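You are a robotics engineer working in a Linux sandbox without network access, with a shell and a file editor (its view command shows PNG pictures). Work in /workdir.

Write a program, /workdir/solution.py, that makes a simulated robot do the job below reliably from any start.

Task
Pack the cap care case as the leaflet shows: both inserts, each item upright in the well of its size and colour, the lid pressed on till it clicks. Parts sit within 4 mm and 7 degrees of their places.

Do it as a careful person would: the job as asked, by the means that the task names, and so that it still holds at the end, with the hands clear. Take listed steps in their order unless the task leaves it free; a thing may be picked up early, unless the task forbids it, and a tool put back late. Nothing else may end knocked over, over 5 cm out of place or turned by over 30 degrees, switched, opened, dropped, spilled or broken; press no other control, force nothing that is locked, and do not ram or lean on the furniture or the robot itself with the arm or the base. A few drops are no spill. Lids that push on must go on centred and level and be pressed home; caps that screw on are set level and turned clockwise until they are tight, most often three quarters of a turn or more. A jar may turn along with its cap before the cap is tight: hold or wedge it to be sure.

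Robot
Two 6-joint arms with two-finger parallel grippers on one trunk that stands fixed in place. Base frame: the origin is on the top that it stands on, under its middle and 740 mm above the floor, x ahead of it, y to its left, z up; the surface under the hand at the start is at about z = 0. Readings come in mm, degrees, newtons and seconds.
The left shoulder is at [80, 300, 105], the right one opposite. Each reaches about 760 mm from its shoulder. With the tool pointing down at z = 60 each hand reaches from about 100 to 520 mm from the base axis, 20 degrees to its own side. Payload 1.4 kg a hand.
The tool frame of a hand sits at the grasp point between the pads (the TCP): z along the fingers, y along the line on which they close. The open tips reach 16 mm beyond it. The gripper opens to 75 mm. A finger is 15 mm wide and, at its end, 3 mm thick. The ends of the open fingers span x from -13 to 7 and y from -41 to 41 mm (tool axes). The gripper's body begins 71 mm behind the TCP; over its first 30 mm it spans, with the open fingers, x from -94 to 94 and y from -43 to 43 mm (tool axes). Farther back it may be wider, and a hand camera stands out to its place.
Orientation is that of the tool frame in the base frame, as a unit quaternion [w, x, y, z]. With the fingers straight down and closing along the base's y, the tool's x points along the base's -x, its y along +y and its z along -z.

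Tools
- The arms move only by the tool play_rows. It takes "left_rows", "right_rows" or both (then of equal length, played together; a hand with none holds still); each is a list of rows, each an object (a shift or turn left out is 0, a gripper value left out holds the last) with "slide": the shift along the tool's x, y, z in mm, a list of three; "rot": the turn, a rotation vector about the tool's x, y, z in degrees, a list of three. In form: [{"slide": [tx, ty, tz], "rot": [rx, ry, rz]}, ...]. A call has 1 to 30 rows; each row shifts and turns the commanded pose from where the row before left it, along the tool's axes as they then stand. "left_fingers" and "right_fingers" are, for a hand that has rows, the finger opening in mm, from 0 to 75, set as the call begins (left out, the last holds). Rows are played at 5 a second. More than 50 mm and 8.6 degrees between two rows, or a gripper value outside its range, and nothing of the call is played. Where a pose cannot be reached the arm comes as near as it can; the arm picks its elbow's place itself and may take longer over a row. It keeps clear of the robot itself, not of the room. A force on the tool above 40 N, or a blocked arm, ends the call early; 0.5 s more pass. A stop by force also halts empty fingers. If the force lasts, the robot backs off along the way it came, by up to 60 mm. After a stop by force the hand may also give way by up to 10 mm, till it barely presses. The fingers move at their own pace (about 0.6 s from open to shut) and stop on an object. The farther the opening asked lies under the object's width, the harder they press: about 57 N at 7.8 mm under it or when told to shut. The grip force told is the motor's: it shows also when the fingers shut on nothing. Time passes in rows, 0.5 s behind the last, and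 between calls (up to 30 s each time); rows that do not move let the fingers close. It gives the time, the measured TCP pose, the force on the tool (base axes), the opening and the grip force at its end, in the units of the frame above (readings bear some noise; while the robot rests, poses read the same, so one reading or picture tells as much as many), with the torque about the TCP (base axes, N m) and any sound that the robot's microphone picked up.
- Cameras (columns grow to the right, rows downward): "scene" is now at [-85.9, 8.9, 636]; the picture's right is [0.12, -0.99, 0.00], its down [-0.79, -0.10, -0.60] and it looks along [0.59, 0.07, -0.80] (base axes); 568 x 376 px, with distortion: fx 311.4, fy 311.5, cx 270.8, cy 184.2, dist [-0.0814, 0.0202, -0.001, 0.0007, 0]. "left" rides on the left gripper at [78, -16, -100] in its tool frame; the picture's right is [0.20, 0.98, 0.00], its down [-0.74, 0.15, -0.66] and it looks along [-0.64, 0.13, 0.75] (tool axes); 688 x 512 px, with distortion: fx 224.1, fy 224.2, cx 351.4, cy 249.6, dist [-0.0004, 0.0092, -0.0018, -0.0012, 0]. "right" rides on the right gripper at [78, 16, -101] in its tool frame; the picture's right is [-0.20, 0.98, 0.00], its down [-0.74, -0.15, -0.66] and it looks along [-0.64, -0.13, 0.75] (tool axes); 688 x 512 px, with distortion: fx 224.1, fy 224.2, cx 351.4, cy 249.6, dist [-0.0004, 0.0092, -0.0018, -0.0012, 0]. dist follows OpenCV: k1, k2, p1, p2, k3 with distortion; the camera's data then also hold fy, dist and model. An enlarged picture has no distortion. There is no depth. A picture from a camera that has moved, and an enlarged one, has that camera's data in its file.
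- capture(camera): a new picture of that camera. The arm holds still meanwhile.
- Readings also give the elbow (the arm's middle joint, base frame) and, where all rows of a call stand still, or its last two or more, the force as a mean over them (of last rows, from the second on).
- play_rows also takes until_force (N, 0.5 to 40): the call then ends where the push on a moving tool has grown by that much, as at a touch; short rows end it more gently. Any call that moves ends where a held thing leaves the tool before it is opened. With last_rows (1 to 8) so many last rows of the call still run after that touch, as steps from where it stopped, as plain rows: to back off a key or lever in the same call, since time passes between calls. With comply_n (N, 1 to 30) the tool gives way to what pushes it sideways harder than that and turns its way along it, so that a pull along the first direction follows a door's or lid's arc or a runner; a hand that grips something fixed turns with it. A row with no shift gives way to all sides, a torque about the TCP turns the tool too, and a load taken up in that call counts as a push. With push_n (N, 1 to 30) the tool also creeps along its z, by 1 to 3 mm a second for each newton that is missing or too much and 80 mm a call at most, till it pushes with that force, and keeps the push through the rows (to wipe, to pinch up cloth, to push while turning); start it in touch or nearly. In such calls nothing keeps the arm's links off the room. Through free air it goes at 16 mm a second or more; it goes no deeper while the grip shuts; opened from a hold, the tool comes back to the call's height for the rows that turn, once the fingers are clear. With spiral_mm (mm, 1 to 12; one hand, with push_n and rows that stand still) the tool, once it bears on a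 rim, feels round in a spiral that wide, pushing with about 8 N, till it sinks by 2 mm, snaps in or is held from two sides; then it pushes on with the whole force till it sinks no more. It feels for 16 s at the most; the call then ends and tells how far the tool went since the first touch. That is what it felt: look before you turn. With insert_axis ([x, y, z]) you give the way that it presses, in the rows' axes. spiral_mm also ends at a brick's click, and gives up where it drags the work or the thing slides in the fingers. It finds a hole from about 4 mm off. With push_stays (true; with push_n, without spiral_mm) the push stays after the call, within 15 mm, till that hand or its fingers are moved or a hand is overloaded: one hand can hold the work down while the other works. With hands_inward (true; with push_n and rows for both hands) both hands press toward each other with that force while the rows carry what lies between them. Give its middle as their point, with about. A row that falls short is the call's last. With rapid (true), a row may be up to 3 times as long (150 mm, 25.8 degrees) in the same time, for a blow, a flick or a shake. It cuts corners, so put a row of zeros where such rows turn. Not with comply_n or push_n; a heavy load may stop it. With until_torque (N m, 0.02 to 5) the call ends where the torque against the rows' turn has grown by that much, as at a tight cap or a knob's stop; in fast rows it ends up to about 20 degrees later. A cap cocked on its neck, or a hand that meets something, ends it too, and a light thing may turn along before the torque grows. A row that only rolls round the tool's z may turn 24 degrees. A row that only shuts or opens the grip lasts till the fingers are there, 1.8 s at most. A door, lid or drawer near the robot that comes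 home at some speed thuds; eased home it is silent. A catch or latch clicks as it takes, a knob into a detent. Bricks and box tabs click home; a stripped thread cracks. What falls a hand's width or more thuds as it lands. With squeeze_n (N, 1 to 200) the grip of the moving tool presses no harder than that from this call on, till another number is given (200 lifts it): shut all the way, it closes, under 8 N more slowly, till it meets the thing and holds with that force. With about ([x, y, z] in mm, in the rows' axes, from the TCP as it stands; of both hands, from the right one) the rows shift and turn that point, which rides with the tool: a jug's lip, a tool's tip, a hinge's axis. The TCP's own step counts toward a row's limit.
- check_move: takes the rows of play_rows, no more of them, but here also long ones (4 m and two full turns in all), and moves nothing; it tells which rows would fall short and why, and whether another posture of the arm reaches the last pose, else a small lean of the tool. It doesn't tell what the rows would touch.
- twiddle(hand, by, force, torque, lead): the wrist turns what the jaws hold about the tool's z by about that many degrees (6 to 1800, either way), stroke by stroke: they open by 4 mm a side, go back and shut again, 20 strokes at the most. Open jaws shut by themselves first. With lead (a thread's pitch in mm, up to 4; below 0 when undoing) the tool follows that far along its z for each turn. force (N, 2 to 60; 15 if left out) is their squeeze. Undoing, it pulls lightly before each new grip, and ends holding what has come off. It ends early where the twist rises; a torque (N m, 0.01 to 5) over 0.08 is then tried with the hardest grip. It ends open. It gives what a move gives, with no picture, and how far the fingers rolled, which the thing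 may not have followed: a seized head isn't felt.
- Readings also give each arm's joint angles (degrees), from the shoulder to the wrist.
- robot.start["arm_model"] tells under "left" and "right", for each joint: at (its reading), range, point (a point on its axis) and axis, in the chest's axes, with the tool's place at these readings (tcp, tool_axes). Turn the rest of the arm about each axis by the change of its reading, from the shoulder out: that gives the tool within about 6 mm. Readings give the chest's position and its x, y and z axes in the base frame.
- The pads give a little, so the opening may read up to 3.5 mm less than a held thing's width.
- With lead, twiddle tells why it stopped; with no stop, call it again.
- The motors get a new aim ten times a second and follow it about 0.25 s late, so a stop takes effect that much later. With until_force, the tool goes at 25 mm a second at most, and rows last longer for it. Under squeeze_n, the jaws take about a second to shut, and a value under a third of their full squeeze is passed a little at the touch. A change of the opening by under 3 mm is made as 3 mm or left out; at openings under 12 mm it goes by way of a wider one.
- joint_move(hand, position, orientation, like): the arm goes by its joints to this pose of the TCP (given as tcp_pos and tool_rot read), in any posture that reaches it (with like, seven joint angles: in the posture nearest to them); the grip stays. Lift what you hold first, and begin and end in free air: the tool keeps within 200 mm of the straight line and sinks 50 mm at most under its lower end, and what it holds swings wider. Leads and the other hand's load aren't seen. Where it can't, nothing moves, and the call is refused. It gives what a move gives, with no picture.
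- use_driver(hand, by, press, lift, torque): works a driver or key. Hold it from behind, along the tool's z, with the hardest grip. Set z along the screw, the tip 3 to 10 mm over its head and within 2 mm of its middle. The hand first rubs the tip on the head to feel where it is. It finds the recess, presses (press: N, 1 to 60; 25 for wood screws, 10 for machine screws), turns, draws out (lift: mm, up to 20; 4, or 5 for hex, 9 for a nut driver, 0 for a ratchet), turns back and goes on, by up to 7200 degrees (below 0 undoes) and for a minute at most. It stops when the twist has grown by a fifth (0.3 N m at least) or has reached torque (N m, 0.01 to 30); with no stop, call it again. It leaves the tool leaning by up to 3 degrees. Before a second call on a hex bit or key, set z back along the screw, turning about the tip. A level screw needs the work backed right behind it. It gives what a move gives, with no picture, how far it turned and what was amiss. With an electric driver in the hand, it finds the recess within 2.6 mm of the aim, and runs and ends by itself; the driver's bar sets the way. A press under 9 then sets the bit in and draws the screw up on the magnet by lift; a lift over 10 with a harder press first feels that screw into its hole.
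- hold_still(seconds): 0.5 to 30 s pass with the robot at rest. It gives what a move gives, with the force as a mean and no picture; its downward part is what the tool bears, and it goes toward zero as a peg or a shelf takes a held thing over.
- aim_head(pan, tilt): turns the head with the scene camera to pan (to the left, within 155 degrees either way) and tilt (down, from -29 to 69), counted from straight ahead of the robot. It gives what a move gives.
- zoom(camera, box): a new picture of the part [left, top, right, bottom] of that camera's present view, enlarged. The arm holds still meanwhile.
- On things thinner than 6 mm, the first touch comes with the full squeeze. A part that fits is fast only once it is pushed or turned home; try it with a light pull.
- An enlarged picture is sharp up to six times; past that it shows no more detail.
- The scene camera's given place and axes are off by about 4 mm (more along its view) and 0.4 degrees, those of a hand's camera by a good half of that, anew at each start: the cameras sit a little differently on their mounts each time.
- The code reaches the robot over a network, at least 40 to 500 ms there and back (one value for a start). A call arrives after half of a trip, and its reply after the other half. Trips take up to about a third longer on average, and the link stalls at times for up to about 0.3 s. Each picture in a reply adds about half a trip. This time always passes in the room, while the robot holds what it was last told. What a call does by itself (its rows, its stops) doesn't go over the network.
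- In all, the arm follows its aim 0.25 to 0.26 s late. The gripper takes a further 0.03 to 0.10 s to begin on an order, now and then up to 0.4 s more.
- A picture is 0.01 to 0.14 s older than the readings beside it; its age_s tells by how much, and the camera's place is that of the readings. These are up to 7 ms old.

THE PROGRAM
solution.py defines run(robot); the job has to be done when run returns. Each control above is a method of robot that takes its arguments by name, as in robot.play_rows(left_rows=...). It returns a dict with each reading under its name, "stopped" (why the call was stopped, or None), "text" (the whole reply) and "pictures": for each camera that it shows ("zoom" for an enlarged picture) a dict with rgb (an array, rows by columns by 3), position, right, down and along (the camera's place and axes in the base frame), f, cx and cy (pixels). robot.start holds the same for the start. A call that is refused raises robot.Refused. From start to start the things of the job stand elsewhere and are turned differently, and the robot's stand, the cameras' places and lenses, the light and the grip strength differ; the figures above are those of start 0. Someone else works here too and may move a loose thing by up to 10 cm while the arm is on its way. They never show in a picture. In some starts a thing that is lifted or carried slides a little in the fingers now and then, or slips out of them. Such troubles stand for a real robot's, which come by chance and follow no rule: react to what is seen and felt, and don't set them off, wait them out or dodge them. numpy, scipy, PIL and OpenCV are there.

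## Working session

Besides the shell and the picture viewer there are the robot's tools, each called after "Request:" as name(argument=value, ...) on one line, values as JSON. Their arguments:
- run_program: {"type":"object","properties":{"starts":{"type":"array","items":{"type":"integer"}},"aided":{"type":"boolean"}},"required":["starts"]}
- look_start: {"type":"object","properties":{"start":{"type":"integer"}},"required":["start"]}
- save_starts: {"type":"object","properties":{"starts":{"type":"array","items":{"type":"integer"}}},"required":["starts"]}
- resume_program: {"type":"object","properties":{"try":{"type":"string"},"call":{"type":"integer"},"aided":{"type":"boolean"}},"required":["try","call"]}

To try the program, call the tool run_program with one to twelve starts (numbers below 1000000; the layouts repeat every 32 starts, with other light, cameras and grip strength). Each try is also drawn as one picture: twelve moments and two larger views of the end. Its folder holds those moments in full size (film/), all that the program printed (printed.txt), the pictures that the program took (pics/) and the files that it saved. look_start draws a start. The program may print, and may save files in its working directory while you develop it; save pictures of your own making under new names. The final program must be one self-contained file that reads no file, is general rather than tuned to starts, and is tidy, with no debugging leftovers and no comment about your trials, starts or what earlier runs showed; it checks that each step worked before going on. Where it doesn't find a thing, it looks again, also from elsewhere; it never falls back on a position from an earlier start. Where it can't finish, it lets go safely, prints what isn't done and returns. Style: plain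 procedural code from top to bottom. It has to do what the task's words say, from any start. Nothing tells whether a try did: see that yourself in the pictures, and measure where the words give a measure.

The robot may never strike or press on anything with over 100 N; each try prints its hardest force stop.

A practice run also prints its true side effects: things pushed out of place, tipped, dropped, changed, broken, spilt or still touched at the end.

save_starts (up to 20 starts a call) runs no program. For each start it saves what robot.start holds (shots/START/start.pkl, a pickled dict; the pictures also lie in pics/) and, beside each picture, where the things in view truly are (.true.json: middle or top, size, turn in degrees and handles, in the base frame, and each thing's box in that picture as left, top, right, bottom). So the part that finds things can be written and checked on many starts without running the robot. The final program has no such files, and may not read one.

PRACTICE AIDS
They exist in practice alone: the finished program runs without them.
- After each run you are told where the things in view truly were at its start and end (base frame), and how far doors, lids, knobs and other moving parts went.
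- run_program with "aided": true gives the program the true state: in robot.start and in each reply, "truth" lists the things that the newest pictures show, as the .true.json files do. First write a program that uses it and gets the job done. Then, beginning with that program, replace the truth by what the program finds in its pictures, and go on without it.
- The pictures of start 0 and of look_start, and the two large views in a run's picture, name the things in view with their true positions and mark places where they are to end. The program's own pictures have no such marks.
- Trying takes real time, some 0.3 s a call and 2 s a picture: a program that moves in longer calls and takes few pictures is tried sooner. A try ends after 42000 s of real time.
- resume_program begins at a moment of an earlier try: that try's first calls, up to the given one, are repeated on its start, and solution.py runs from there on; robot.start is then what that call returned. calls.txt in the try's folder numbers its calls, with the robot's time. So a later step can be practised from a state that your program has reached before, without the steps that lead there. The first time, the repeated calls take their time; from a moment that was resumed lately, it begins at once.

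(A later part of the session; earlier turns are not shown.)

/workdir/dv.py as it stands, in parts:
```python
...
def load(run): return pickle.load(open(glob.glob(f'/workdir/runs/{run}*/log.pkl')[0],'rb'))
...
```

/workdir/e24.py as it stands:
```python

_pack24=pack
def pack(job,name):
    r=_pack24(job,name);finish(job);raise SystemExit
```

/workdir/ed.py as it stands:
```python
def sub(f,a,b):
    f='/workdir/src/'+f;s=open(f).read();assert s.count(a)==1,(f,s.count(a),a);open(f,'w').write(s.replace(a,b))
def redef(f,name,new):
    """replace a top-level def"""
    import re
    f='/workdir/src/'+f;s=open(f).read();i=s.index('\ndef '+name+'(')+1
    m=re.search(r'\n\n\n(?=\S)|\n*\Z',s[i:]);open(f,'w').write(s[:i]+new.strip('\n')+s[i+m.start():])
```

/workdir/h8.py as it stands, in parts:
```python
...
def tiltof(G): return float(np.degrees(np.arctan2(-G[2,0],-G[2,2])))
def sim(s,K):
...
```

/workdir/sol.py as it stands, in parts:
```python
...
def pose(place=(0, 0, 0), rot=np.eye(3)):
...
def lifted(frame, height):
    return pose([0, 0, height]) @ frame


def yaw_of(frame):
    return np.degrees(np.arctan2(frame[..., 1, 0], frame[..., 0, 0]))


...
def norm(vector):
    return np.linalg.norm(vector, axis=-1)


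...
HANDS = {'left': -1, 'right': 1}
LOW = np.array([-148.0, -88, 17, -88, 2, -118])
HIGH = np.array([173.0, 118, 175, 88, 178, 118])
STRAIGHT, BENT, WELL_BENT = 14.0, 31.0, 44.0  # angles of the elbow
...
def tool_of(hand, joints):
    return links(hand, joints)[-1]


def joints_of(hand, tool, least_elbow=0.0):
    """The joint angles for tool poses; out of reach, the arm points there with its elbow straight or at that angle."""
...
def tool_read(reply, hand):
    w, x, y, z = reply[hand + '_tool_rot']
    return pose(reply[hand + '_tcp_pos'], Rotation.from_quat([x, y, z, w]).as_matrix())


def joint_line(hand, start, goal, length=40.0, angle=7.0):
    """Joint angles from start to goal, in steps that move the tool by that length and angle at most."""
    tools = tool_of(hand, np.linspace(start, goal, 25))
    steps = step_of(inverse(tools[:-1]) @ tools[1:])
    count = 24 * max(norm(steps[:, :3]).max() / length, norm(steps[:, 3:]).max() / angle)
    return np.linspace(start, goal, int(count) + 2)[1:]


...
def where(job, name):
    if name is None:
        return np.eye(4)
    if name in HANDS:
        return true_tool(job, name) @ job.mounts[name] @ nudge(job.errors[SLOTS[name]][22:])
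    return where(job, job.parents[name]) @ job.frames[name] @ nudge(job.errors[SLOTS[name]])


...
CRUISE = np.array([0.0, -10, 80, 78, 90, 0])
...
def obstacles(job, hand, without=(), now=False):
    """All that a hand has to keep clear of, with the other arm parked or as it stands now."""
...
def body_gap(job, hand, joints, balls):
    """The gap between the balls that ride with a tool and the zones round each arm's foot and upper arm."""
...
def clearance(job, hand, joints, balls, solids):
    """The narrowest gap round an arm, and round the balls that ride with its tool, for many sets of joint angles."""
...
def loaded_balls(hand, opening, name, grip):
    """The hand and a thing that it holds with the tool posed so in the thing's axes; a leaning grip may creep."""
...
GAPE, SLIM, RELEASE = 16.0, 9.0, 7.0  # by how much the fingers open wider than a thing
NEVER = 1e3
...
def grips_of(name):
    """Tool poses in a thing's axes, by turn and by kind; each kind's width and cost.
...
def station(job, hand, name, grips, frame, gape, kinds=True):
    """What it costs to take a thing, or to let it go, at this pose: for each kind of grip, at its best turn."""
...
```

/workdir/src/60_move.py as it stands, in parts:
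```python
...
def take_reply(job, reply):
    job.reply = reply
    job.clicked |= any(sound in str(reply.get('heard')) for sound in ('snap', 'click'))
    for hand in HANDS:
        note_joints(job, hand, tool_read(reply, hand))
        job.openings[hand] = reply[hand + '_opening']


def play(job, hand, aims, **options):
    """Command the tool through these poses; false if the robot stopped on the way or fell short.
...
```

Request:
resume_program(try="047_start146", call=558, aided=true)

```text
start 146: the program ran to its end; ended at 1046 s after 35 calls; force stops 0; side effects: none; picture: runs/049_start146/film.png
truly, at the start (base frame, mm): care case middle [320.0, 135.0, 16.0], turned -94.0 degrees; grey insert middle [602.0, -175.0, 21.0], turned 87.0 degrees; wash bottle middle [261.0, 398.0, 39.0], turned 36.0 degrees; rinse bottle middle [386.0, 344.0, 39.0], turned -85.0 degrees; proofer bottle middle [257.0, 499.0, 39.0], turned 124.0 degrees; wax jar middle [483.0, 107.0, 22.0], turned 69.0 degrees; paste jar middle [79.0, 465.0, 22.0], turned 114.0 degrees; balm jar middle [177.0, 532.0, 22.0], turned 128.0 degrees; green insert middle [510.0, -350.0, 21.0], turned -90.0 degrees; red fabric pen middle [296.0, -115.0, 44.0], turned -78.0 degrees; black fabric pen middle [305.0, -159.0, 44.0], turned -78.0 degrees; purple fabric pen middle [314.0, -203.0, 44.0], turned -78.0 degrees; teal fabric pen middle [324.0, -247.0, 44.0], turned -78.0 degrees; suede eraser middle [406.0, -78.0, 22.0], turned 85.0 degrees; sweatband tape middle [133.0, -96.0, 21.0], turned -59.0 degrees; felt brush middle [424.0, -203.0, 22.0], turned -27.0 degrees
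truly, at the end (base frame, mm): care case middle [320.0, 135.0, 16.0], turned -94.0 degrees; grey insert middle [325.0, 210.0, 27.0], turned -94.0 degrees; wash bottle middle [266.0, 254.0, 45.0], turned 3.0 degrees; rinse bottle middle [328.0, 252.0, 45.0], turned -103.0 degrees; proofer bottle middle [388.0, 248.0, 45.0], turned 75.0 degrees; wax jar middle [262.0, 172.0, 28.0], turned 50.0 degrees; paste jar middle [324.0, 168.0, 28.0], turned -40.0 degrees; balm jar middle [384.0, 164.0, 28.0], turned 50.0 degrees; green insert middle [315.0, 60.0, 27.0], turned -94.0 degrees; red fabric pen middle [295.0, -115.0, 44.0], turned -78.0 degrees; black fabric pen middle [296.0, 112.0, 46.0], turned -66.0 degrees; purple fabric pen middle [342.0, 110.0, 46.0], turned -55.0 degrees; teal fabric pen middle [386.0, 108.0, 46.0], turned -37.0 degrees; suede eraser middle [254.0, 65.0, 28.0], turned 86.0 degrees; sweatband tape middle [377.0, 57.0, 27.0], turned -3.0 degrees; felt brush middle [251.0, 13.0, 28.0], turned -94.0 degrees
593
```

```bash
cd /workdir; grep -v "check\|glide\|doubt" runs/049_start146/notes.txt | cut -c1-190 | head -8; python - <<'E'
import pickle,numpy as np
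log=pickle.load(open('/workdir/runs/049_start146/log.pkl','rb'))
for i,(k,kw,r) in enumerate(log[:6]):
    if 'right_tcp_pos' in r: print(i,k,len(kw.get('right_rows',[])),r['right_tcp_pos'],r['right_joint angles'],r['stopped'],r['time_s'])
E
cat o0.txt; cat > t.py <<'E'
from rp import *
import h8
orig=h8.plan
def plan(job,n):
    leg=orig(job,n)
    if leg is None and n=='stain soap':
        g=grips_of(n);print(n,where(job,n)[:2,3],yaw_of(where(job,n)),'park',job.park)
        for gp in (GAPE,SLIM):
            for h in HANDS:
                st=station(job,h,n,g,where(job,n),gp);ok=np.flatnonzero(st.costs<NEVER)
                print(gp,h,[(round(h8.tiltof(st.grips[k])),int(g.widths[k]),round(float(st.costs[k]),1)) for k in ok],st.rise)
                for k in ok[:3]:
                    balls,solids=loaded_balls(h,g.widths[k],n,st.grips[k]),obstacles(job,h,[n])
                    print('   above gap',clearance(job,h,st.above[k][None],balls,solids),body_gap(job,h,st.above[k][None],balls),st.above[k])
        print({m:where(job,m)[:2,3].round() for m in job.frames if norm(where(job,m)[:2,3]-where(job,n)[:2,3])<200})
        raise SystemExit
    return leg
h8.plan=plan;h8.sim(42,0)
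E
OMP_NUM_THREADS=1 python t.py
```

```text
[558] PLAN black fabric pen right  tilt 16 lean 0 w 14 cost 0.1 green insert [-50.5 -22.8   0. ] 1s ([305.0, -159.0, 44.0], -78.0, 0) [ 304.5 -160.     4.1]
[561] TRAVEL FAILED right [ 30.2  -5.1 110.6  55.8  88.7   1.6] [12.8  2.3 26.4 72.7 96.4 -3.1]
[561] TAKE FAILED 29.9 ([305.0, -159.0, 44.0], -78.0, 0) [-137.9 -118.5 -410.1   22.   -57.3   12.4]
[561] PLAN black fabric pen right  tilt 16 lean 0 w 14 cost 0.2 green insert [-50.5 -22.8   0. ] 1s ([305.0, -159.0, 44.0], -78.0, 0) [ 304.5 -160.     4.1]
[563] STOP stopped in row 5 (right hand): the arm was blocked; the commanded pose is now the measured one
[563] TRAVEL FAILED right [ 30.4  -4.9 110.4  56.3  92.9  16.2] [17.8 18.4 24.2 79.3 96.3  1.8]
[563] TAKE FAILED 29.9 ([305.0, -159.0, 44.0], -78.0, 0) [-217.5  -73.7 -276.3    5.4  -39.     0.6]
[563] PLAN black fabric pen right  tilt 16 lean 0 w 14 cost 0.2 green insert [-50.5 -22.8   0. ] 1s ([305.0, -159.0, 44.0], -78.0, 0) [ 304.5 -160.     4.1]
0 start 0 [312.1, -282.6, 629.8] [9.6, 4.5, 0.0, 2.1, 70.3, 97.3, -5.0] None 986.7
1 play_rows 0 [312.1, -282.6, 629.8] [9.6, 4.5, 0.0, 2.1, 70.3, 97.3, -5.0] None 993.2
2 joint_move 0 [313.9, -282.0, 617.6] [9.6, 4.7, 0.0, 2.0, 73.1, 97.3, -4.7] None 994.2
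3 play_rows 5 [377.8, -249.3, 522.3] [12.8, 14.9, 0.0, 0.7, 85.8, 96.5, -3.1] None 996.0
4 joint_move 0 [379.8, -248.4, 512.1] [12.7, 15.5, 0.0, 0.7, 87.5, 96.3, -2.8] None 998.3
5 play_rows 5 [451.1, -192.1, 412.5] [17.8, 28.9, 0.0, 2.9, 90.1, 96.4, 1.8] stopped in row 5 (right hand): the arm was blocked; the commanded pose is now the measured one 1000.6
39 7 K 0 sweat c9
42 10 K 0 later green insert | later stain soap | FAIL stain soap
done 0
42 10 K 3 E green 63/32 | green c12
done 3
34 2 K 7 paste c12
42 10 K 7 later green insert | later stain soap | FAIL stain soap
stain soap [  72.35 -164.53] 78.76721861875066 park [  0. -35.  80.  20.  90.   0.]
16.0 left [(44, 46, 8.9), (50, 46, 7.9), (24, 46, 9.2), (31, 46, 8.4), (38, 46, 7.4), (44, 46, 6.3), (50, 46, 5.6)] 22.0
   above gap [-4.88] [-4.88] [ 86.19  15.67 107.62  10.21  77.22  -9.77]
   above gap [-3.93] [-3.93] [ 85.62  13.   115.03  -0.49  75.83  -8.95]
   above gap [-7.2] [-7.2] [ 87.99  29.99  77.7   45.44  81.93 -11.21]
16.0 right [] 22.0
9.0 left [(50, 46, 9.0), (38, 46, 8.4), (44, 46, 7.3), (50, 46, 6.6)] 22.0
   above gap [-3.93] [-3.93] [ 85.62  13.   115.03  -0.49  75.83  -8.95]
   above gap [-5.92] [-5.92] [ 86.74  18.86  98.89  21.66  78.64 -10.4 ]
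   above gap [-5.1] [-5.1] [ 86.17  15.3  106.89  11.31  77.21  -9.78]
9.0 right [] 22.0
{'lint refill': array([ 169., -294.]), 'stain soap': array([  72., -165.]), 'felt brush': array([ 226., -243.]), 'sweatband tape': array([139., -17.])}
```

```bash
cd /workdir; python - <<'E'
import pickle,numpy as np,glob,re,collections
log=pickle.load(open('/workdir/runs/049_start146/log.pkl','rb'))
for i,(k,kw,r) in enumerate(log[:9]):
    if k=='joint_move': print(i,{a:np.round(b,2).tolist() if a!='hand' else b for a,b in kw.items()},r['right_tcp_pos'],r['right_joint angles'],r['time_s'],'\n   ',[l for l in r['text'].split('\n') if not l.startswith(('left_','right_'))])
    elif k=='play_rows' and i>4: print(i,k,r['right_tcp_pos'],r['right_joint angles'],r['time_s'])
c=collections.Counter()
for f in glob.glob('runs/*/log.pkl'):
    try: log=pickle.load(open(f,'rb'))
    except Exception: continue
    for k,kw,r in log:
        for l in r.get('text','').split('\n'):
            if 'row' in l: c[re.sub(r'[-\d.]+(, [\d]+)*','#',l.replace('left','H').replace('right','H'))[:150]]+=1
for l,n in c.most_common(22): print(n,l)
E
cat g11.py | head -30
```

```text
2 {'hand': 'right', 'position': [316.11, -281.93, 560.38], 'orientation': [0.78, -0.03, 0.62, -0.01], 'like': [9.51, -30.71, 0.0, 75.0, 32.67, 97.15, -5.0]} [313.9, -282.0, 617.6] [9.6, 4.7, 0.0, 2.0, 73.1, 97.3, -4.7] 994.2 
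    ['time_s: 994.2', 'chest position: [-0.2, -0.0, 105.1]', 'chest axes: [[1.0, 0.0, 0.0], [0.0, 1.0, 0.0], [0.0, 0.0, 1.0]]', 'head pan, tilt: [13.7, 55.5]']
4 {'hand': 'right', 'position': [350.15, -255.59, 456.58], 'orientation': [0.63, -0.07, 0.77, 0.01], 'like': [12.82, -23.76, 0.0, 75.0, 50.13, 96.44, -3.15]} [379.8, -248.4, 512.1] [12.7, 15.5, 0.0, 0.7, 87.5, 96.3, -2.8] 998.3 
    ['time_s: 998.3', 'chest position: [-0.2, -0.0, 105.1]', 'chest axes: [[1.0, 0.0, 0.0], [0.0, 1.0, 0.0], [0.0, 0.0, 1.0]]', 'head pan, tilt: [13.7, 55.5]']
5 play_rows [451.1, -192.1, 412.5] [17.8, 28.9, 0.0, 2.9, 90.1, 96.4, 1.8] 1000.6
6 {'hand': 'right', 'position': [379.35, -215.17, 366.04], 'orientation': [0.49, -0.1, 0.87, 0.04], 'like': [17.82, -12.84, 0.0, 75.0, 59.74, 96.34, 1.81]} [380.4, -215.0, 369.2] [17.7, -13.7, 0.0, 76.1, 58.0, 96.2, 1.8] 1003.7 
    ['time_s: 1003.7', 'chest position: [-0.2, -0.0, 105.1]', 'chest axes: [[1.0, 0.0, 0.0], [0.0, 1.0, 0.0], [0.0, 0.0, 1.0]]', 'head pan, tilt: [13.7, 55.5]', 'stops so far: 1']
7 play_rows [309.5, -155.5, 135.7] [29.3, -5.9, 0.0, 107.7, 57.8, 85.6, -11.6] 1006.5
from rp import *
def build(): sol.SHAPES['case lid'].update(sol.make_shapes()['case lid'])
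def quick():
    s=lid_shape();s['edges'],s['spots']=np.vstack(s['edges']),np.vstack(s['spots']);SHAPES['case lid'].update(s)
O,T=pickle.load(open('runs/032_start69/views.pkl','rb'));n='case lid';A=[]
for f in ['031_start64/weak47','031_start82/weak61','031_start82/weak72','031_start84/weak37','031_start84/weak39','031_start69/weak47','031_start69/weak54']:
    for g in glob.glob(f'runs/{f}_*'): O.append(pickle.load(open(g,'rb'))[:2])
for st,v in O:
    job=SimpleNamespace(**st);v['tones']={};v['smooth']=cv2.GaussianBlur(v['image'],(0,0),.7)
    seen=sighting(job,v,n)[0];sp=[3,3,1.5,.2,.2,.5] if v['camera']=='scene' else [3,3,3,1,1,1]
    A.append([v,seen,seen,blockers_of(job,v,n,seen),np.diag(sp)**2])
def lsq(keys,its=7):
    for it in range(its):
        H=np.eye(len(keys))*.3;g=np.zeros(len(keys));sup=[];quick()
        for o in A:
            v,prior,seen,bl,S=o
            f=locate(v,n,seen,S/(1 if it==0 else 4),bl);o[2]=f['seen'];o[5:]=[];m=f['marks'];sup.append(f['support']);J=[];v['fit']=f
            for k in keys:
                D[k]+=.01;quick();m2=features(v,SHAPES[n],f['start'],bl);D[k]-=.01
                pos={i:p for i,p in zip(m2['index'],m2['places'])}
                J.append([((pos.get(i,p)-p)@nn)/.01 for i,p,nn in zip(m['index'],m['places'],m['normals'])])
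            quick();J=np.array(J).T;J[np.abs(J)>30]=0
            B=f['slope'][:,:6];W=f['weight'];Si=np.linalg.inv(S);P=np.linalg.inv(B.T@(B*W[:,None])+Si)
            b=B.T@(W*f['shift'])-Si@step_of(inverse(prior)@f['start'])
            C=J.T@(B*W[:,None]);H+=J.T@(J*W[:,None])-C@P@C.T;g+=J.T@(W*f['shift'])-C@P@b
        for k,x in zip(keys,np.linalg.solve(H,g)): D[k]+=x
    print({k:f'{D[k]:.2f}+-{s:.2f}' for k,s in zip(keys,np.sqrt(np.diag(np.linalg.inv(H))))},np.round(sup,2))
lsq(['lid_a','lid_b','lid_t','lid_z','h_0','h_rho','lid_c','lid_rho'])
lsq(['lid_a','lid_b','lid_t','lid_z','h_0','h_rho','lid_c','lid_rho'])
print([step_of(inverse(o[1])@o[2])[:3].round(1).tolist() for o in A])Traceback (most recent call last):
  File "<stdin>", line 10, in <module>
ValueError: not enough values to unpack (expected 3, got 2)
```

```bash
cd /workdir; cat > t.py <<'E'
from ed import *
redef('60_move.py','bend_back','''
def bend_back(job, hand):
    """Bring an elbow that has passed through straight back to its proper side; the tool goes inward and up.

    Rows that such an arm can't follow stop it, which sets its command back to where it stands; then it goes by joints.
    """
    joints = np.clip(joints_of(hand, lifted(tool_read(job.reply, hand), 120), 105), LOW, HIGH)
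    tool, like = tool_of(hand, joints), np.insert(joints, 2, 0).tolist()
    place, turn = tool[:3, 3].tolist(), np.roll(Rotation.from_matrix(tool[:3, :3]).as_quat(), 1).tolist()
    play(job, hand, list(tool_of(hand, joint_line(hand, job.joints[hand], joints))))
    try:
        take_reply(job, job.robot.joint_move(hand=hand, position=place, orientation=turn, like=like))
    except job.robot.Refused:
        return False
    job.aims[hand] = tool_read(job.reply, hand)
    return job.reply[hand + '_joint angles'][3] > STRAIGHT
''')
E
python t.py; ./build.sh spy.py e19.py e24.py;  python - <<'E'
import pickle,numpy as np,glob,re,collections
c=collections.Counter()
for f in glob.glob('runs/0[1-4]*/log.pkl'):
    try: log=pickle.load(open(f,'rb'))
    except Exception: continue
    for k,kw,r in [l for l in log if len(l)==3]:
        for l in r.get('text','').split('\n'):
            if 'row' in l: c[re.sub(r'[-\d.]+(, [\d]+)*','#',l.replace('left','H').replace('right','H'))[:170]]+=1
for l,n in c.most_common(14): print(n,l)
E
grep -l guard *.py; cat o0.txt
```

```text
226 H hand out of reach, approached as far as the arm can: row # (row #: the arm would meet the robot's body; short by # mm and # degrees)
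66 H hand out of reach, approached as far as the arm can: row # (row #: joint # at its end (# is at the shoulder); short by # mm and # degrees)
31 stopped in row # (H hand): the arm was blocked (upper arm on something outside); the commanded pose is now the measured one
13 stopped in row # (H hand): the held thing H the tool; the commanded pose is now the measured one
11 H hand out of reach, approached as far as the arm can: row # (row #: the arm would meet the other arm; short by # mm and # degrees)
8 stopped in row # (H hand): the force on the tool changed by as much as was asked; the commanded pose now lies on the row's line, as far along as the tool got
3 stopped in row # (H hand): the arm was blocked; the commanded pose is now the measured one
3 H hand out of reach, approached as far as the arm can: row # (row #: the arm can't take that pose from this posture; short by # mm and # degrees)
2 stopped in row # (H hand): the arm was blocked (forearm on something outside); the commanded pose is now the measured one
g1.py
g2.py
g3.py
39 7 K 0 sweat c9
42 10 K 0 later green insert | later stain soap | FAIL stain soap
done 0
42 10 K 3 E green 63/32 | green c12
done 3
34 2 K 7 paste c12
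42 10 K 7 later green insert | later stain soap | FAIL stain soap
```

Request:
resume_program(try="047_start146", call=558, aided=true)

```text
start 146: the program ran to its end; ended at 1099 s after 53 calls; force stops 0; side effects: none; picture: runs/050_start146/film.png
truly, at the start (base frame, mm): care case middle [320.0, 135.0, 16.0], turned -94.0 degrees; grey insert middle [602.0, -175.0, 21.0], turned 87.0 degrees; wash bottle middle [261.0, 398.0, 39.0], turned 36.0 degrees; rinse bottle middle [386.0, 344.0, 39.0], turned -85.0 degrees; proofer bottle middle [257.0, 499.0, 39.0], turned 124.0 degrees; wax jar middle [483.0, 107.0, 22.0], turned 69.0 degrees; paste jar middle [79.0, 465.0, 22.0], turned 114.0 degrees; balm jar middle [177.0, 532.0, 22.0], turned 128.0 degrees; green insert middle [510.0, -350.0, 21.0], turned -90.0 degrees; red fabric pen middle [296.0, -115.0, 44.0], turned -78.0 degrees; black fabric pen middle [305.0, -159.0, 44.0], turned -78.0 degrees; purple fabric pen middle [314.0, -203.0, 44.0], turned -78.0 degrees; teal fabric pen middle [324.0, -247.0, 44.0], turned -78.0 degrees; suede eraser middle [406.0, -78.0, 22.0], turned 85.0 degrees; sweatband tape middle [133.0, -96.0, 21.0], turned -59.0 degrees; felt brush middle [424.0, -203.0, 22.0], turned -27.0 degrees
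truly, at the end (base frame, mm): care case middle [320.0, 135.0, 16.0], turned -94.0 degrees; grey insert middle [325.0, 210.0, 27.0], turned -94.0 degrees; wash bottle middle [266.0, 254.0, 45.0], turned 3.0 degrees; rinse bottle middle [328.0, 252.0, 45.0], turned -103.0 degrees; proofer bottle middle [388.0, 248.0, 45.0], turned 75.0 degrees; wax jar middle [262.0, 172.0, 28.0], turned 50.0 degrees; paste jar middle [324.0, 168.0, 28.0], turned -40.0 degrees; balm jar middle [384.0, 164.0, 28.0], turned 50.0 degrees; green insert middle [315.0, 61.0, 27.0], turned -93.0 degrees; red fabric pen middle [296.0, -115.0, 44.0], turned -78.0 degrees; black fabric pen middle [295.0, 113.0, 46.0], turned -38.0 degrees; purple fabric pen middle [342.0, 110.0, 46.0], turned -55.0 degrees; teal fabric pen middle [386.0, 108.0, 46.0], turned -37.0 degrees; suede eraser middle [254.0, 65.0, 28.0], turned 86.0 degrees; sweatband tape middle [377.0, 57.0, 27.0], turned -3.0 degrees; felt brush middle [251.0, 13.0, 28.0], turned -94.0 degrees
611
```

```bash
cd /workdir; grep -v "check\|glide\|doubt" runs/050_start146/notes.txt | cut -c1-130 | head -12; python - <<'E'
import pickle,numpy as np
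log=pickle.load(open('/workdir/runs/050_start146/log.pkl','rb'))
for i,(k,kw,r) in enumerate(log[:26]):
    if k in('play_rows','joint_move'): print(i,k,len(kw.get('right_rows',[])),np.round(kw.get('position',0)),r['right_tcp_pos'],r['right_joint angles'],(r['stopped'] or '')[:55],r['time_s'])
E
cat g3.py | head -40
```

```text
[558] PLAN black fabric pen right  tilt 16 lean 0 w 14 cost 0.1 green insert [-50.5 -22.8   0. ] 1s ([305.0, -159.0, 44.0], -78.0,
[560] STOP stopped in row 5 (right hand): the arm was blocked; the commanded pose is now the measured one
[561] TRAVEL FAILED right [ 30.2  -5.1 110.6  55.8  88.7   1.6] [ 9.8 -6.2 25.2 61.6 97.5 -4.8]
[561] TAKE FAILED 20.9 ([305.0, -159.0, 44.0], -78.0, 0) [-100.1 -117.2 -515.3   29.6  -77.    13.3]
[561] PLAN black fabric pen right  tilt 16 lean 0 w 14 cost 0.2 green insert [-50.5 -22.8   0. ] 1s ([305.0, -159.0, 44.0], -78.0,
[562] STOP stopped in row 5 (right hand): the arm was blocked; the commanded pose is now the measured one
[563] TRAVEL FAILED right [ 30.4  -4.9 110.4  56.3  92.9  16.2] [ 9.3 -6.1 25.8 63.7 96.9 -4.4]
[563] TAKE FAILED 20.9 ([305.0, -159.0, 44.0], -78.0, 0) [-129.8 -125.5 -494.    15.7  -76.3    4.3]
[563] PLAN black fabric pen right  tilt 16 lean 0 w 14 cost 0.2 green insert [-50.5 -22.8   0. ] 1s ([305.0, -159.0, 44.0], -78.0,
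[564] STOP stopped in row 5 (right hand): the arm was blocked; the commanded pose is now the measured one
[565] TRAVEL FAILED right [ 30.   -4.9 110.4  56.3  84.6 -13. ] [ 9.4 -5.8 25.8 65.8 97.  -4.2]
[565] TAKE FAILED 20.9 ([305.0, -159.0, 44.0], -78.0, 0) [ -69.5 -103.8 -500.6   41.   -69.    23.5]
1 play_rows 0 0 [312.1, -282.6, 629.8] [9.6, 4.5, 0.0, 2.1, 70.3, 97.3, -5.0]  992.7
2 play_rows 5 0 [312.9, -281.9, 629.2] [9.7, 4.6, 0.0, 2.1, 70.4, 97.2, -5.0] stopped in row 5 (right hand): the arm was blocked; the 995.0
3 joint_move 0 [ 317. -282.  477.] [316.9, -281.5, 614.8] [9.5, 5.2, 0.0, 1.8, 73.4, 97.1, -4.7]  997.2
4 play_rows 5 0 [317.0, -281.3, 614.6] [9.6, 5.2, 0.0, 1.8, 73.5, 97.1, -4.7] stopped in row 5 (right hand): the arm was blocked; the 1000.3
5 joint_move 0 [ 319. -281.  462.] [320.1, -281.1, 602.4] [9.3, 5.6, 0.0, 1.6, 76.1, 97.0, -4.5]  1002.5
6 play_rows 5 0 [320.2, -280.9, 602.3] [9.4, 5.6, 0.0, 1.7, 76.1, 97.0, -4.5] stopped in row 5 (right hand): the arm was blocked; the 1005.6
7 joint_move 0 [ 321. -281.  450.] [322.3, -280.6, 592.0] [9.3, 6.1, 0.0, 1.5, 78.3, 97.0, -4.3]  1007.7
8 play_rows 5 0 [322.4, -280.5, 591.9] [9.4, 6.1, 0.0, 1.5, 78.3, 97.0, -4.3] stopped in row 5 (right hand): the arm was blocked; the 1011.0
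9 joint_move 0 [ 322. -281.  440.] [323.3, -280.5, 579.3] [9.2, 6.5, 0.0, 1.3, 81.0, 96.9, -4.0]  1013.3
10 play_rows 5 0 [323.3, -280.4, 579.3] [9.3, 6.4, 0.0, 1.4, 81.0, 97.0, -4.0] stopped in row 5 (right hand): the arm was blocked; the 1016.5
11 joint_move 0 [ 322. -281.  427.] [323.5, -280.7, 566.3] [9.2, 6.8, 0.0, 1.2, 83.9, 96.8, -3.7]  1018.6
12 play_rows 5 0 [323.4, -280.5, 566.3] [9.2, 6.8, 0.0, 1.3, 83.9, 96.8, -3.7] stopped in row 5 (right hand): the arm was blocked; the 1021.6
13 joint_move 0 [ 321. -281.  414.] [323.0, -280.5, 557.4] [9.1, 7.0, 0.0, 1.2, 85.9, 96.8, -3.6]  1023.8
14 play_rows 5 0 [323.0, -280.4, 557.4] [9.2, 7.0, 0.0, 1.2, 85.9, 96.8, -3.6] stopped in row 5 (right hand): the arm was blocked; the 1027.1
15 joint_move 0 [ 320. -281.  406.] [323.0, -280.6, 548.5] [9.0, 7.3, 0.0, 1.2, 87.8, 96.7, -3.3]  1029.2
16 play_rows 5 0 [323.1, -280.3, 549.6] [9.1, 7.2, 0.0, 1.2, 87.4, 96.7, -3.3] stopped in row 5 (right hand): the arm was blocked; the 1032.3
17 joint_move 0 [ 319. -281.  397.] [336.4, -278.5, 539.8] [9.0, 9.3, 0.0, 0.8, 88.1, 96.8, -3.1]  1034.6
18 play_rows 5 0 [336.5, -278.4, 541.2] [9.1, 9.2, 0.0, 0.8, 87.8, 96.8, -3.1] stopped in row 5 (right hand): the arm was blocked; the 1037.6
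19 joint_move 0 [ 325. -280.  388.] [348.3, -277.3, 531.0] [8.8, 10.9, 0.0, 0.8, 88.4, 96.7, -2.9]  1039.8
20 play_rows 5 0 [348.4, -277.0, 531.8] [8.8, 10.9, 0.0, 0.8, 88.2, 96.7, -2.9] stopped in row 5 (right hand): the arm was blocked; the 1043.1
21 joint_move 0 [ 331. -280.  380.] [358.8, -276.3, 522.9] [8.7, 12.4, 0.0, 0.7, 88.7, 96.7, -2.8]  1045.3
22 play_rows 5 0 [358.6, -276.1, 523.0] [8.7, 12.4, 0.0, 0.8, 88.7, 96.7, -2.8] stopped in row 5 (right hand): the arm was blocked; the 1048.5
23 joint_move 0 [ 336. -280.  373.] [358.5, -276.6, 522.0] [8.6, 12.2, 0.0, 1.3, 88.7, 96.7, -2.8]  1050.7
24 play_rows 5 0 [369.8, -275.6, 513.8] [8.5, 14.0, 0.0, 0.8, 89.0, 96.7, -2.7] stopped in row 5 (right hand): the arm was blocked; the 1053.9
25 joint_move 0 [ 335. -280.  372.] [366.0, -276.2, 516.3] [8.4, 11.5, 0.0, 5.0, 87.3, 96.7, -2.7]  1056.1
from rp import *
from scipy.optimize import least_squares
np.set_printoptions(precision=0,suppress=True,linewidth=170)
data=[d for d in pickle.load(open('guard.pkl','rb')) if d[1]!='stand' and (not d[4] or 'joint' not in d[4])]
# relative frames: [n, body(own0,own1,oth0,oth1), mover(tool,neck,wrist)]
M=np.diag([1,-1,1,1.])
rel=[];hit=[];ops=[]
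for hand,kind,op,q,why,oj,js in data:
    F=links(hand,q);O=links(other_hand(hand),oj)
    r=np.array([[inverse(B)@F[m] for m in (5,4,3)] for B in (F[0],F[1],pose(arm_base(hand)),O[0],O[1],pose(arm_base(other_hand(hand))))])
    rel.append(M@r@M if hand=='left' else r);hit.append(bool(why));ops.append(op)
rel=np.array(rel);hit=np.array(hit);ops=np.array(ops)
# balls: mover, finger?, x,y,z,r
B0=np.array([[0,1,0,2,10,3],[0,1,-10,4,-15,6],[0,1,-35,8,-45,10],[0,1,-80,12,-65,12],[0,1,0,10,-60,10],[0,2,-85,30,-85,15],[0,2,0,30,-85,15],
 [0,0,84,16,-107,15],[0,0,75,16,-92,10],[0,0,50,10,-130,10],[0,0,-44,0,-130,34],[0,0,-44,0,-166,34],[2,0,0,0,-74,35],[2,0,0,0,-35,35],[2,0,0,0,0,35]],float)
C0=np.array([[0,0,-105,0,0,-35,58],[0,-15,0,0,15,0,41],[0,0,0,0,0,264,45],[0,-70,-75,0,70,-75,50]],float);CL=[0,1,1,2]
def gaps(B,C):
    pts=[];mv=[];rad=[]
    for m,f,x,y,z,r in B:
        for s in ((1,-1) if f else (1,)):
            pts.append(np.stack([x+0*ops,s*(y+(f==1)*ops/2),z+0*ops,1+0*ops],-1));mv.append(int(m));rad.append(r)
    pts=np.stack(pts,1);L=np.einsum('nbkij,nkj->nbki',rel[:,:,mv,:3],pts);out=[]
    for o in (0,3):
        for c,l in zip(C,CL):
            p=L[:,o+l]-c[:3];d=c[3:6]-c[:3];t=np.clip(p@d/(d@d),0,1)
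            out.append(norm(p-t[...,None]*d)-np.array(rad)-c[6])
    return np.stack(out,1)
def un(p): return np.c_[B0[:,:2],p[:4*len(B0)].reshape(-1,4)],p[4*len(B0):].reshape(-1,7)
p0=np.r_[B0[:,2:].ravel(),C0.ravel()]
def res(p):
    g=gaps(*un(p)).reshape(len(ops),-1).min(1)
    return np.r_[np.where(hit,g,np.minimum(g,0)),0.05*(p-p0)]
if __name__=='__main__':
    r=least_squares(res,p0,loss='soft_l1',f_scale=2,max_nfev=40);B,C=un(r.x)
    G=gaps(B,C);g=G.reshape(len(ops),-1).min(1)
    print(np.percentile(g[hit],[0,2,10,50,90,98,100]));k=G.min(1).argmin(1);idx=[i for i,b in enumerate(B) for _ in range(1+(b[1]>0))]
    print(np.c_[B,np.bincount(np.array(idx)[k[hit]],minlength=len(B))]);print(C,np.bincount(G.min(2).argmin(1)[hit]))
    pickle.dump((B,C),open('gfit.pkl','wb'))
```

```bash
cd /workdir; cat > t.py <<'E'
from ed import *
redef('60_move.py','bend_back','''
def bend_back(job, hand):
    """Bring an elbow that has passed through straight back to its proper side, by way of a pose that needs it there."""
    joints = np.r_[job.joints[hand][0], CRUISE[1:5], job.joints[hand][5]]
    tool, like = tool_of(hand, joints), np.insert(joints, 2, 0).tolist()
    place, turn = tool[:3, 3].tolist(), np.roll(Rotation.from_matrix(tool[:3, :3]).as_quat(), 1).tolist()
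    try:
        take_reply(job, job.robot.joint_move(hand=hand, position=place, orientation=turn, like=like))
    except job.robot.Refused:
        return False
    job.aims[hand] = tool_read(job.reply, hand)
    return job.reply[hand + '_joint angles'][3] > STRAIGHT
''')
E
python t.py; ./build.sh spy.py e19.py e24.py; cat g1.py | head -40; cat o0.txt
```

```text
from rp import *
import re
np.set_printoptions(precision=1,suppress=True,linewidth=170)
data=[]
for s in (32,43):
    for hand,kind,op,js,text,oj in pickle.load(open(f'runs/038_start{s}/chk.pkl','rb')):
        m=re.search(r'\(row (\d+): ([^;]*); short by ([\d.]+) mm',text)
        if not m: data.append((hand,kind,op,js[-1],None,oj,js));continue
        k=int(m[1])
        if k<12: continue
        T=tool_of(hand,js[k-1:k+1]);L=norm(T[1,:3,3]-T[0,:3,3])
        data.append((hand,kind,op,(js[k-1]+js[k])/2,m[2],oj,js))
pickle.dump(data,open('guard.pkl','wb'))
from collections import Counter
print(Counter((d[1],d[4]) for d in data))
if __name__=='__main__':
    rows=[]
    for hand,kind,op,q,why,oj,js in data:
        if not why: continue
        F=links(hand,q);b=hand_balls(hand,op);best=(999,)
        for ai,arm in enumerate((F,links(other_hand(hand),oj))):
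            for ci,(link,low,high,radius) in enumerate(OWN_BODY):
                l=carry(inverse(arm[link])@F[-1],b[:,:3]);g=norm(l-np.clip(l,low,high))-np.minimum(b[:,3],9)-radius;i=g.argmin()
                if g[i]<best[0]: best=(g[i],ai,ci,b[i],l[i])
        part='cam' if best[3][0]>20 else 'palm' if best[3][3]>0 else 'tip' if best[3][2]>-25 else 'root'
        rows.append((kind,best[1],best[2],part,best[0]))
    for key in sorted(set(r[:4] for r in rows)):
        g=[r[4] for r in rows if r[:4]==key]
        if key[0]!='stand' and len(g)>2: print(key,len(g),np.percentile(g,[0,10,50,90,100]))
39 7 K 0 sweat c9
42 10 K 0 later green insert | later stain soap | FAIL stain soap
done 0
42 10 K 3 E green 63/32 | green c12
done 3
34 2 K 7 paste c12
42 10 K 7 later green insert | later stain soap | FAIL stain soap
```

Request:
resume_program(try="047_start146", call=558, aided=true)

```text
start 146: the program ran to its end; ended at 1017 s after 15 calls; force stops 0; side effects: none; picture: runs/051_start146/film.png
truly, at the start (base frame, mm): care case middle [320.0, 135.0, 16.0], turned -94.0 degrees; grey insert middle [602.0, -175.0, 21.0], turned 87.0 degrees; wash bottle middle [261.0, 398.0, 39.0], turned 36.0 degrees; rinse bottle middle [386.0, 344.0, 39.0], turned -85.0 degrees; proofer bottle middle [257.0, 499.0, 39.0], turned 124.0 degrees; wax jar middle [483.0, 107.0, 22.0], turned 69.0 degrees; paste jar middle [79.0, 465.0, 22.0], turned 114.0 degrees; balm jar middle [177.0, 532.0, 22.0], turned 128.0 degrees; green insert middle [510.0, -350.0, 21.0], turned -90.0 degrees; red fabric pen middle [296.0, -115.0, 44.0], turned -78.0 degrees; black fabric pen middle [305.0, -159.0, 44.0], turned -78.0 degrees; purple fabric pen middle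 [314.0, -203.0, 44.0], turned -78.0 degrees; teal fabric pen middle [324.0, -247.0, 44.0], turned -78.0 degrees; suede eraser middle [406.0, -78.0, 22.0], turned 85.0 degrees; sweatband tape middle [133.0, -96.0, 21.0], turned -59.0 degrees; felt brush middle [424.0, -203.0, 22.0], turned -27.0 degrees
truly, at the end (base frame, mm): care case middle [320.0, 135.0, 16.0], turned -94.0 degrees; grey insert middle [325.0, 210.0, 27.0], turned -94.0 degrees; wash bottle middle [266.0, 254.0, 45.0], turned 3.0 degrees; rinse bottle middle [328.0, 252.0, 45.0], turned -103.0 degrees; proofer bottle middle [388.0, 248.0, 45.0], turned 75.0 degrees; wax jar middle [262.0, 172.0, 28.0], turned 50.0 degrees; paste jar middle [324.0, 168.0, 28.0], turned -40.0 degrees; balm jar middle [384.0, 164.0, 28.0], turned 50.0 degrees; green insert middle [315.0, 61.0, 27.0], turned -93.0 degrees; red fabric pen middle [296.0, -115.0, 44.0], turned -78.0 degrees; black fabric pen middle [305.0, -159.0, 44.0], turned -78.0 degrees; purple fabric pen middle [342.0, 110.0, 46.0], turned -55.0 degrees; teal fabric pen middle [386.0, 108.0, 46.0], turned -37.0 degrees; suede eraser middle [254.0, 65.0, 28.0], turned 86.0 degrees; sweatband tape middle [377.0, 57.0, 27.0], turned -3.0 degrees; felt brush middle [251.0, 13.0, 28.0], turned -94.0 degrees
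573
```

```bash
cd /workdir; python - <<'E'
import pickle,numpy as np
log=pickle.load(open('/workdir/runs/051_start146/log.pkl','rb'))
for i,(k,kw,r) in enumerate(log[:7]):
    if k in('play_rows','joint_move'): print(i,k,len(kw.get('right_rows',[])),np.round(kw.get('position',0)),r['right_tcp_pos'],r['right_joint angles'],r['right_elbow'],r['right_ft_force'],(r['stopped'] or '')[:55],r['time_s'])
E
```

```text
1 play_rows 0 0 [312.1, -282.6, 629.8] [9.6, 4.5, 0.0, 2.1, 70.3, 97.3, -5.0] [100.1, -292.9, 368.0] [-0.2, 0.5, 3.9]  992.6
2 joint_move 0 [ 331. -258.  278.] [507.1, -232.0, 351.4] [9.3, 39.0, 0.0, 0.3, 90.2, 90.8, -4.0] [244.0, -269.9, 310.1] [-0.9, 0.2, -4.9]  993.9
3 joint_move 0 [ 331. -258.  278.] [502.6, -231.8, 359.7] [9.5, 37.8, 0.0, 0.6, 89.9, 90.8, -4.0] [238.9, -269.9, 314.0] [-1.5, -0.3, -4.4]  995.5
4 joint_move 0 [ 331. -258.  278.] [502.6, -231.8, 359.7] [9.5, 37.8, 0.0, 0.6, 89.9, 90.8, -4.0] [238.9, -269.9, 314.0] [-1.4, 0.4, -5.1]  997.3
5 joint_move 0 [ 331. -258.  278.] [502.6, -231.8, 359.7] [9.5, 37.7, 0.0, 0.6, 89.9, 90.8, -4.0] [238.9, -269.9, 314.0] [-2.0, -0.5, -5.0]  999.1
6 joint_move 0 [ 331. -258.  278.] [502.6, -231.8, 359.7] [9.5, 37.7, 0.0, 0.7, 89.9, 90.8, -4.0] [238.9, -269.9, 314.0] [-1.2, -0.3, -5.3]  1000.9
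```

```bash
cd /workdir; cat > t.py <<'E'
from ed import *
redef('60_move.py','bend_back','''
def bend_back(job, hand):
    """Stretch and bend an arm whose elbow has passed through straight, till the elbow is back on its proper side."""
    raised = lifted(tool_read(job.reply, hand), 50)
    for elbow in (STRAIGHT + 1, 60) * 8:
        joints = np.clip(joints_of(hand, raised, elbow), [*LOW[:2], elbow, *LOW[3:]], HIGH)
        tool, like = tool_of(hand, joints), np.insert(joints, 2, 0).tolist()
        place, turn = tool[:3, 3].tolist(), np.roll(Rotation.from_matrix(tool[:3, :3]).as_quat(), 1).tolist()
        try:
            take_reply(job, job.robot.joint_move(hand=hand, position=place, orientation=turn, like=like))
        except job.robot.Refused:
            continue
        job.aims[hand] = pose(job.reply[hand + '_tcp_pos'], tool[:3, :3])
        if job.reply[hand + '_joint angles'][3] > BENT:
            return True
    return False
''')
E
python t.py; ./build.sh spy.py e19.py e24.py; cat o0.txt | tail -4
```

```text
34 2 K 7 paste c12
42 10 K 7 later green insert | later stain soap | FAIL stain soap
62 30 K 7 E suede 31/109
done 7
```

Request:
resume_program(try="047_start146", call=558, aided=true)

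```text
start 146: the program ran to its end; ended at 1343 s after 225 calls; force stops 0; side effects: none; picture: runs/052_start146/film.png
truly, at the start (base frame, mm): care case middle [320.0, 135.0, 16.0], turned -94.0 degrees; grey insert middle [602.0, -175.0, 21.0], turned 87.0 degrees; wash bottle middle [261.0, 398.0, 39.0], turned 36.0 degrees; rinse bottle middle [386.0, 344.0, 39.0], turned -85.0 degrees; proofer bottle middle [257.0, 499.0, 39.0], turned 124.0 degrees; wax jar middle [483.0, 107.0, 22.0], turned 69.0 degrees; paste jar middle [79.0, 465.0, 22.0], turned 114.0 degrees; balm jar middle [177.0, 532.0, 22.0], turned 128.0 degrees; green insert middle [510.0, -350.0, 21.0], turned -90.0 degrees; red fabric pen middle [296.0, -115.0, 44.0], turned -78.0 degrees; black fabric pen middle [305.0, -159.0, 44.0], turned -78.0 degrees; purple fabric pen middle [314.0, -203.0, 44.0], turned -78.0 degrees; teal fabric pen middle [324.0, -247.0, 44.0], turned -78.0 degrees; suede eraser middle [406.0, -78.0, 22.0], turned 85.0 degrees; sweatband tape middle [133.0, -96.0, 21.0], turned -59.0 degrees; felt brush middle [424.0, -203.0, 22.0], turned -27.0 degrees
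truly, at the end (base frame, mm): care case middle [320.0, 135.0, 16.0], turned -94.0 degrees; grey insert middle [325.0, 210.0, 27.0], turned -94.0 degrees; wash bottle middle [266.0, 254.0, 45.0], turned 3.0 degrees; rinse bottle middle [328.0, 252.0, 45.0], turned -103.0 degrees; proofer bottle middle [388.0, 248.0, 45.0], turned 75.0 degrees; wax jar middle [262.0, 172.0, 28.0], turned 50.0 degrees; paste jar middle [324.0, 168.0, 28.0], turned -40.0 degrees; balm jar middle [384.0, 164.0, 28.0], turned 50.0 degrees; green insert middle [315.0, 61.0, 27.0], turned -93.0 degrees; red fabric pen middle [296.0, -115.0, 44.0], turned -78.0 degrees; black fabric pen middle [305.0, -159.0, 44.0], turned -78.0 degrees; purple fabric pen middle [342.0, 110.0, 46.0], turned -55.0 degrees; teal fabric pen middle [386.0, 108.0, 46.0], turned -37.0 degrees; suede eraser middle [254.0, 65.0, 28.0], turned 86.0 degrees; sweatband tape middle [377.0, 57.0, 27.0], turned -3.0 degrees; felt brush middle [251.0, 13.0, 28.0], turned -94.0 degrees
783
```

```bash
cd /workdir; python - <<'E'
import pickle,numpy as np
log=pickle.load(open('/workdir/runs/052_start146/log.pkl','rb'))
for i,(k,kw,r) in enumerate(log[:20]):
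    if k in('play_rows','joint_move'): print(i,k,len(kw.get('right_rows',[])),np.round(kw.get('position',0)),r['right_tcp_pos'],r['right_joint angles'],(r['stopped'] or '')[:55],r['time_s'])
E
```

```text
1 play_rows 0 0 [312.1, -282.6, 629.8] [9.6, 4.5, 0.0, 2.1, 70.3, 97.3, -5.0]  992.6
2 joint_move 0 [ 313. -282.  632.] [312.7, -282.0, 631.5] [9.4, 0.3, 0.0, 10.7, 66.0, 96.8, -5.1]  994.2
3 joint_move 0 [ 314. -282.  591.] [316.4, -281.9, 612.5] [9.0, 5.1, 0.0, 1.9, 74.1, 96.5, -4.8]  995.6
4 joint_move 0 [ 313. -282.  632.] [313.1, -283.2, 632.0] [9.0, 0.8, 0.0, 9.8, 66.3, 96.6, -5.0]  997.1
5 joint_move 0 [ 314. -282.  591.] [316.4, -282.1, 614.7] [9.1, 5.1, 0.0, 1.9, 73.5, 96.7, -4.8]  998.6
6 joint_move 0 [ 313. -282.  632.] [313.3, -282.4, 631.7] [9.4, 1.4, 0.0, 8.7, 66.9, 96.9, -5.0]  1000.1
7 joint_move 0 [ 314. -282.  591.] [316.1, -282.3, 616.1] [9.2, 5.0, 0.0, 1.9, 73.3, 96.8, -4.8]  1001.6
8 joint_move 0 [ 313. -282.  632.] [313.6, -282.0, 631.3] [9.5, 1.9, 0.0, 7.8, 67.4, 97.0, -5.0]  1003.1
9 joint_move 0 [ 314. -282.  591.] [314.7, -281.9, 617.1] [9.4, 4.9, 0.0, 1.9, 73.2, 96.9, -4.9]  1004.6
10 joint_move 0 [ 313. -282.  632.] [313.4, -282.5, 631.4] [9.3, 2.1, 0.0, 7.4, 67.6, 96.9, -5.0]  1006.1
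11 joint_move 0 [ 314. -282.  591.] [314.8, -282.3, 614.6] [9.3, 4.9, 0.0, 1.9, 73.8, 96.9, -4.8]  1007.7
12 joint_move 0 [ 313. -282.  632.] [313.2, -282.7, 631.2] [9.1, 1.9, 0.0, 7.6, 67.5, 96.7, -5.0]  1009.1
13 joint_move 0 [ 314. -282.  591.] [315.1, -282.4, 617.8] [9.1, 4.9, 0.0, 1.9, 73.0, 96.7, -4.9]  1010.7
14 joint_move 0 [ 313. -282.  632.] [313.8, -282.2, 631.3] [9.5, 1.6, 0.0, 8.4, 67.1, 97.0, -5.0]  1012.1
15 joint_move 0 [ 314. -282.  591.] [315.9, -282.1, 614.0] [9.3, 5.0, 0.0, 1.9, 73.7, 97.0, -4.8]  1013.7
16 joint_move 0 [ 313. -282.  632.] [313.1, -282.5, 631.5] [9.4, 1.9, 0.0, 7.6, 67.4, 97.0, -5.0]  1015.1
17 joint_move 0 [ 314. -282.  591.] [315.2, -282.4, 614.6] [9.3, 4.9, 0.0, 1.9, 73.7, 96.9, -4.8]  1016.7
18 joint_move 0 [ 316. -282.  617.] [315.4, -282.3, 618.1] [9.4, 1.8, 0.0, 8.3, 70.1, 97.0, -4.8]  1019.0
19 joint_move 0 [ 316. -282.  576.] [317.4, -282.4, 600.4] [9.0, 5.3, 0.0, 1.7, 76.8, 96.7, -4.4]  1020.5
```

```bash
cd /workdir; cat > t.py <<'E'
from ed import *
redef('60_move.py','bend_back','''
def bend_back(job, hand):
    """Bring an elbow that has passed through straight back to its proper side.

    The arm is raised, nearly stretched, with its wrist bent farther than it could be with the elbow on the wrong side.
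    """
    joints = np.array([job.joints[hand][0], 10, WELL_BENT, 87, 90, job.joints[hand][5]])
    tool, like = tool_of(hand, joints), np.insert(joints, 2, 0).tolist()
    place, turn = tool[:3, 3].tolist(), np.roll(Rotation.from_matrix(tool[:3, :3]).as_quat(), 1).tolist()
    try:
        job.robot.joint_move(hand=hand, position=place, orientation=turn, like=like)
    except job.robot.Refused:
        return False
    take_reply(job, job.robot.hold_still(seconds=1.5))
    job.aims[hand] = pose(job.reply[hand + '_tcp_pos'], tool[:3, :3])
    return job.reply[hand + '_joint angles'][3] > STRAIGHT
''')
E
python t.py; ./build.sh spy.py e19.py e24.py
```

```text
(no output)
```

Request:
resume_program(try="047_start146", call=558, aided=true)

```text
start 146: the program ran to its end; ended at 1037 s after 30 calls; force stops 0; side effects: none; picture: runs/053_start146/film.png
truly, at the start (base frame, mm): care case middle [320.0, 135.0, 16.0], turned -94.0 degrees; grey insert middle [602.0, -175.0, 21.0], turned 87.0 degrees; wash bottle middle [261.0, 398.0, 39.0], turned 36.0 degrees; rinse bottle middle [386.0, 344.0, 39.0], turned -85.0 degrees; proofer bottle middle [257.0, 499.0, 39.0], turned 124.0 degrees; wax jar middle [483.0, 107.0, 22.0], turned 69.0 degrees; paste jar middle [79.0, 465.0, 22.0], turned 114.0 degrees; balm jar middle [177.0, 532.0, 22.0], turned 128.0 degrees; green insert middle [510.0, -350.0, 21.0], turned -90.0 degrees; red fabric pen middle [296.0, -115.0, 44.0], turned -78.0 degrees; black fabric pen middle [305.0, -159.0, 44.0], turned -78.0 degrees; purple fabric pen middle [314.0, -203.0, 44.0], turned -78.0 degrees; teal fabric pen middle [324.0, -247.0, 44.0], turned -78.0 degrees; suede eraser middle [406.0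, -78.0, 22.0], turned 85.0 degrees; sweatband tape middle [133.0, -96.0, 21.0], turned -59.0 degrees; felt brush middle [424.0, -203.0, 22.0], turned -27.0 degrees
truly, at the end (base frame, mm): care case middle [320.0, 135.0, 16.0], turned -94.0 degrees; grey insert middle [325.0, 210.0, 27.0], turned -94.0 degrees; wash bottle middle [266.0, 254.0, 45.0], turned 3.0 degrees; rinse bottle middle [328.0, 252.0, 45.0], turned -103.0 degrees; proofer bottle middle [388.0, 248.0, 45.0], turned 75.0 degrees; wax jar middle [262.0, 172.0, 28.0], turned 50.0 degrees; paste jar middle [324.0, 168.0, 28.0], turned -40.0 degrees; balm jar middle [384.0, 164.0, 28.0], turned 50.0 degrees; green insert middle [315.0, 61.0, 27.0], turned -93.0 degrees; red fabric pen middle [296.0, -115.0, 44.0], turned -78.0 degrees; black fabric pen middle [295.0, 113.0, 46.0], turned -52.0 degrees; purple fabric pen middle [342.0, 110.0, 46.0], turned -55.0 degrees; teal fabric pen middle [386.0, 108.0, 46.0], turned -37.0 degrees; suede eraser middle [254.0, 65.0, 28.0], turned 86.0 degrees; sweatband tape middle [377.0, 57.0, 27.0], turned -3.0 degrees; felt brush middle [251.0, 13.0, 28.0], turned -94.0 degrees
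588
```

```bash
cd /workdir; python - <<'E'
import pickle,numpy as np
log=pickle.load(open('/workdir/runs/053_start146/log.pkl','rb'))
for i,(k,kw,r) in enumerate(log[:8]):
    if k in('play_rows','joint_move','hold_still'): print(i,k,len(kw.get('right_rows',[])),np.round(kw.get('position',0)),r['right_tcp_pos'],r['right_joint angles'],(r['stopped'] or '')[:55],r['time_s'])
E
```

```text
1 play_rows 0 0 [312.1, -282.6, 629.8] [9.6, 4.5, 0.0, 2.1, 70.3, 97.3, -5.0]  992.9
2 joint_move 0 [ 402. -247.  343.] [402.2, -247.4, 340.8] [9.5, 9.4, 0.0, 45.6, 86.1, 90.4, -5.0]  994.3
3 hold_still 0 0 [402.2, -247.1, 344.7] [9.6, 9.1, 0.0, 45.2, 85.8, 90.4, -4.9]  996.6
4 play_rows 11 0 [313.0, -154.3, 131.3] [29.1, -4.3, 0.0, 107.1, 57.5, 89.0, 1.3]  999.6
7 play_rows 4 0 [303.1, -151.1, 118.1] [30.4, -4.9, 0.0, 110.5, 55.7, 88.7, 2.0]  1003.2
```

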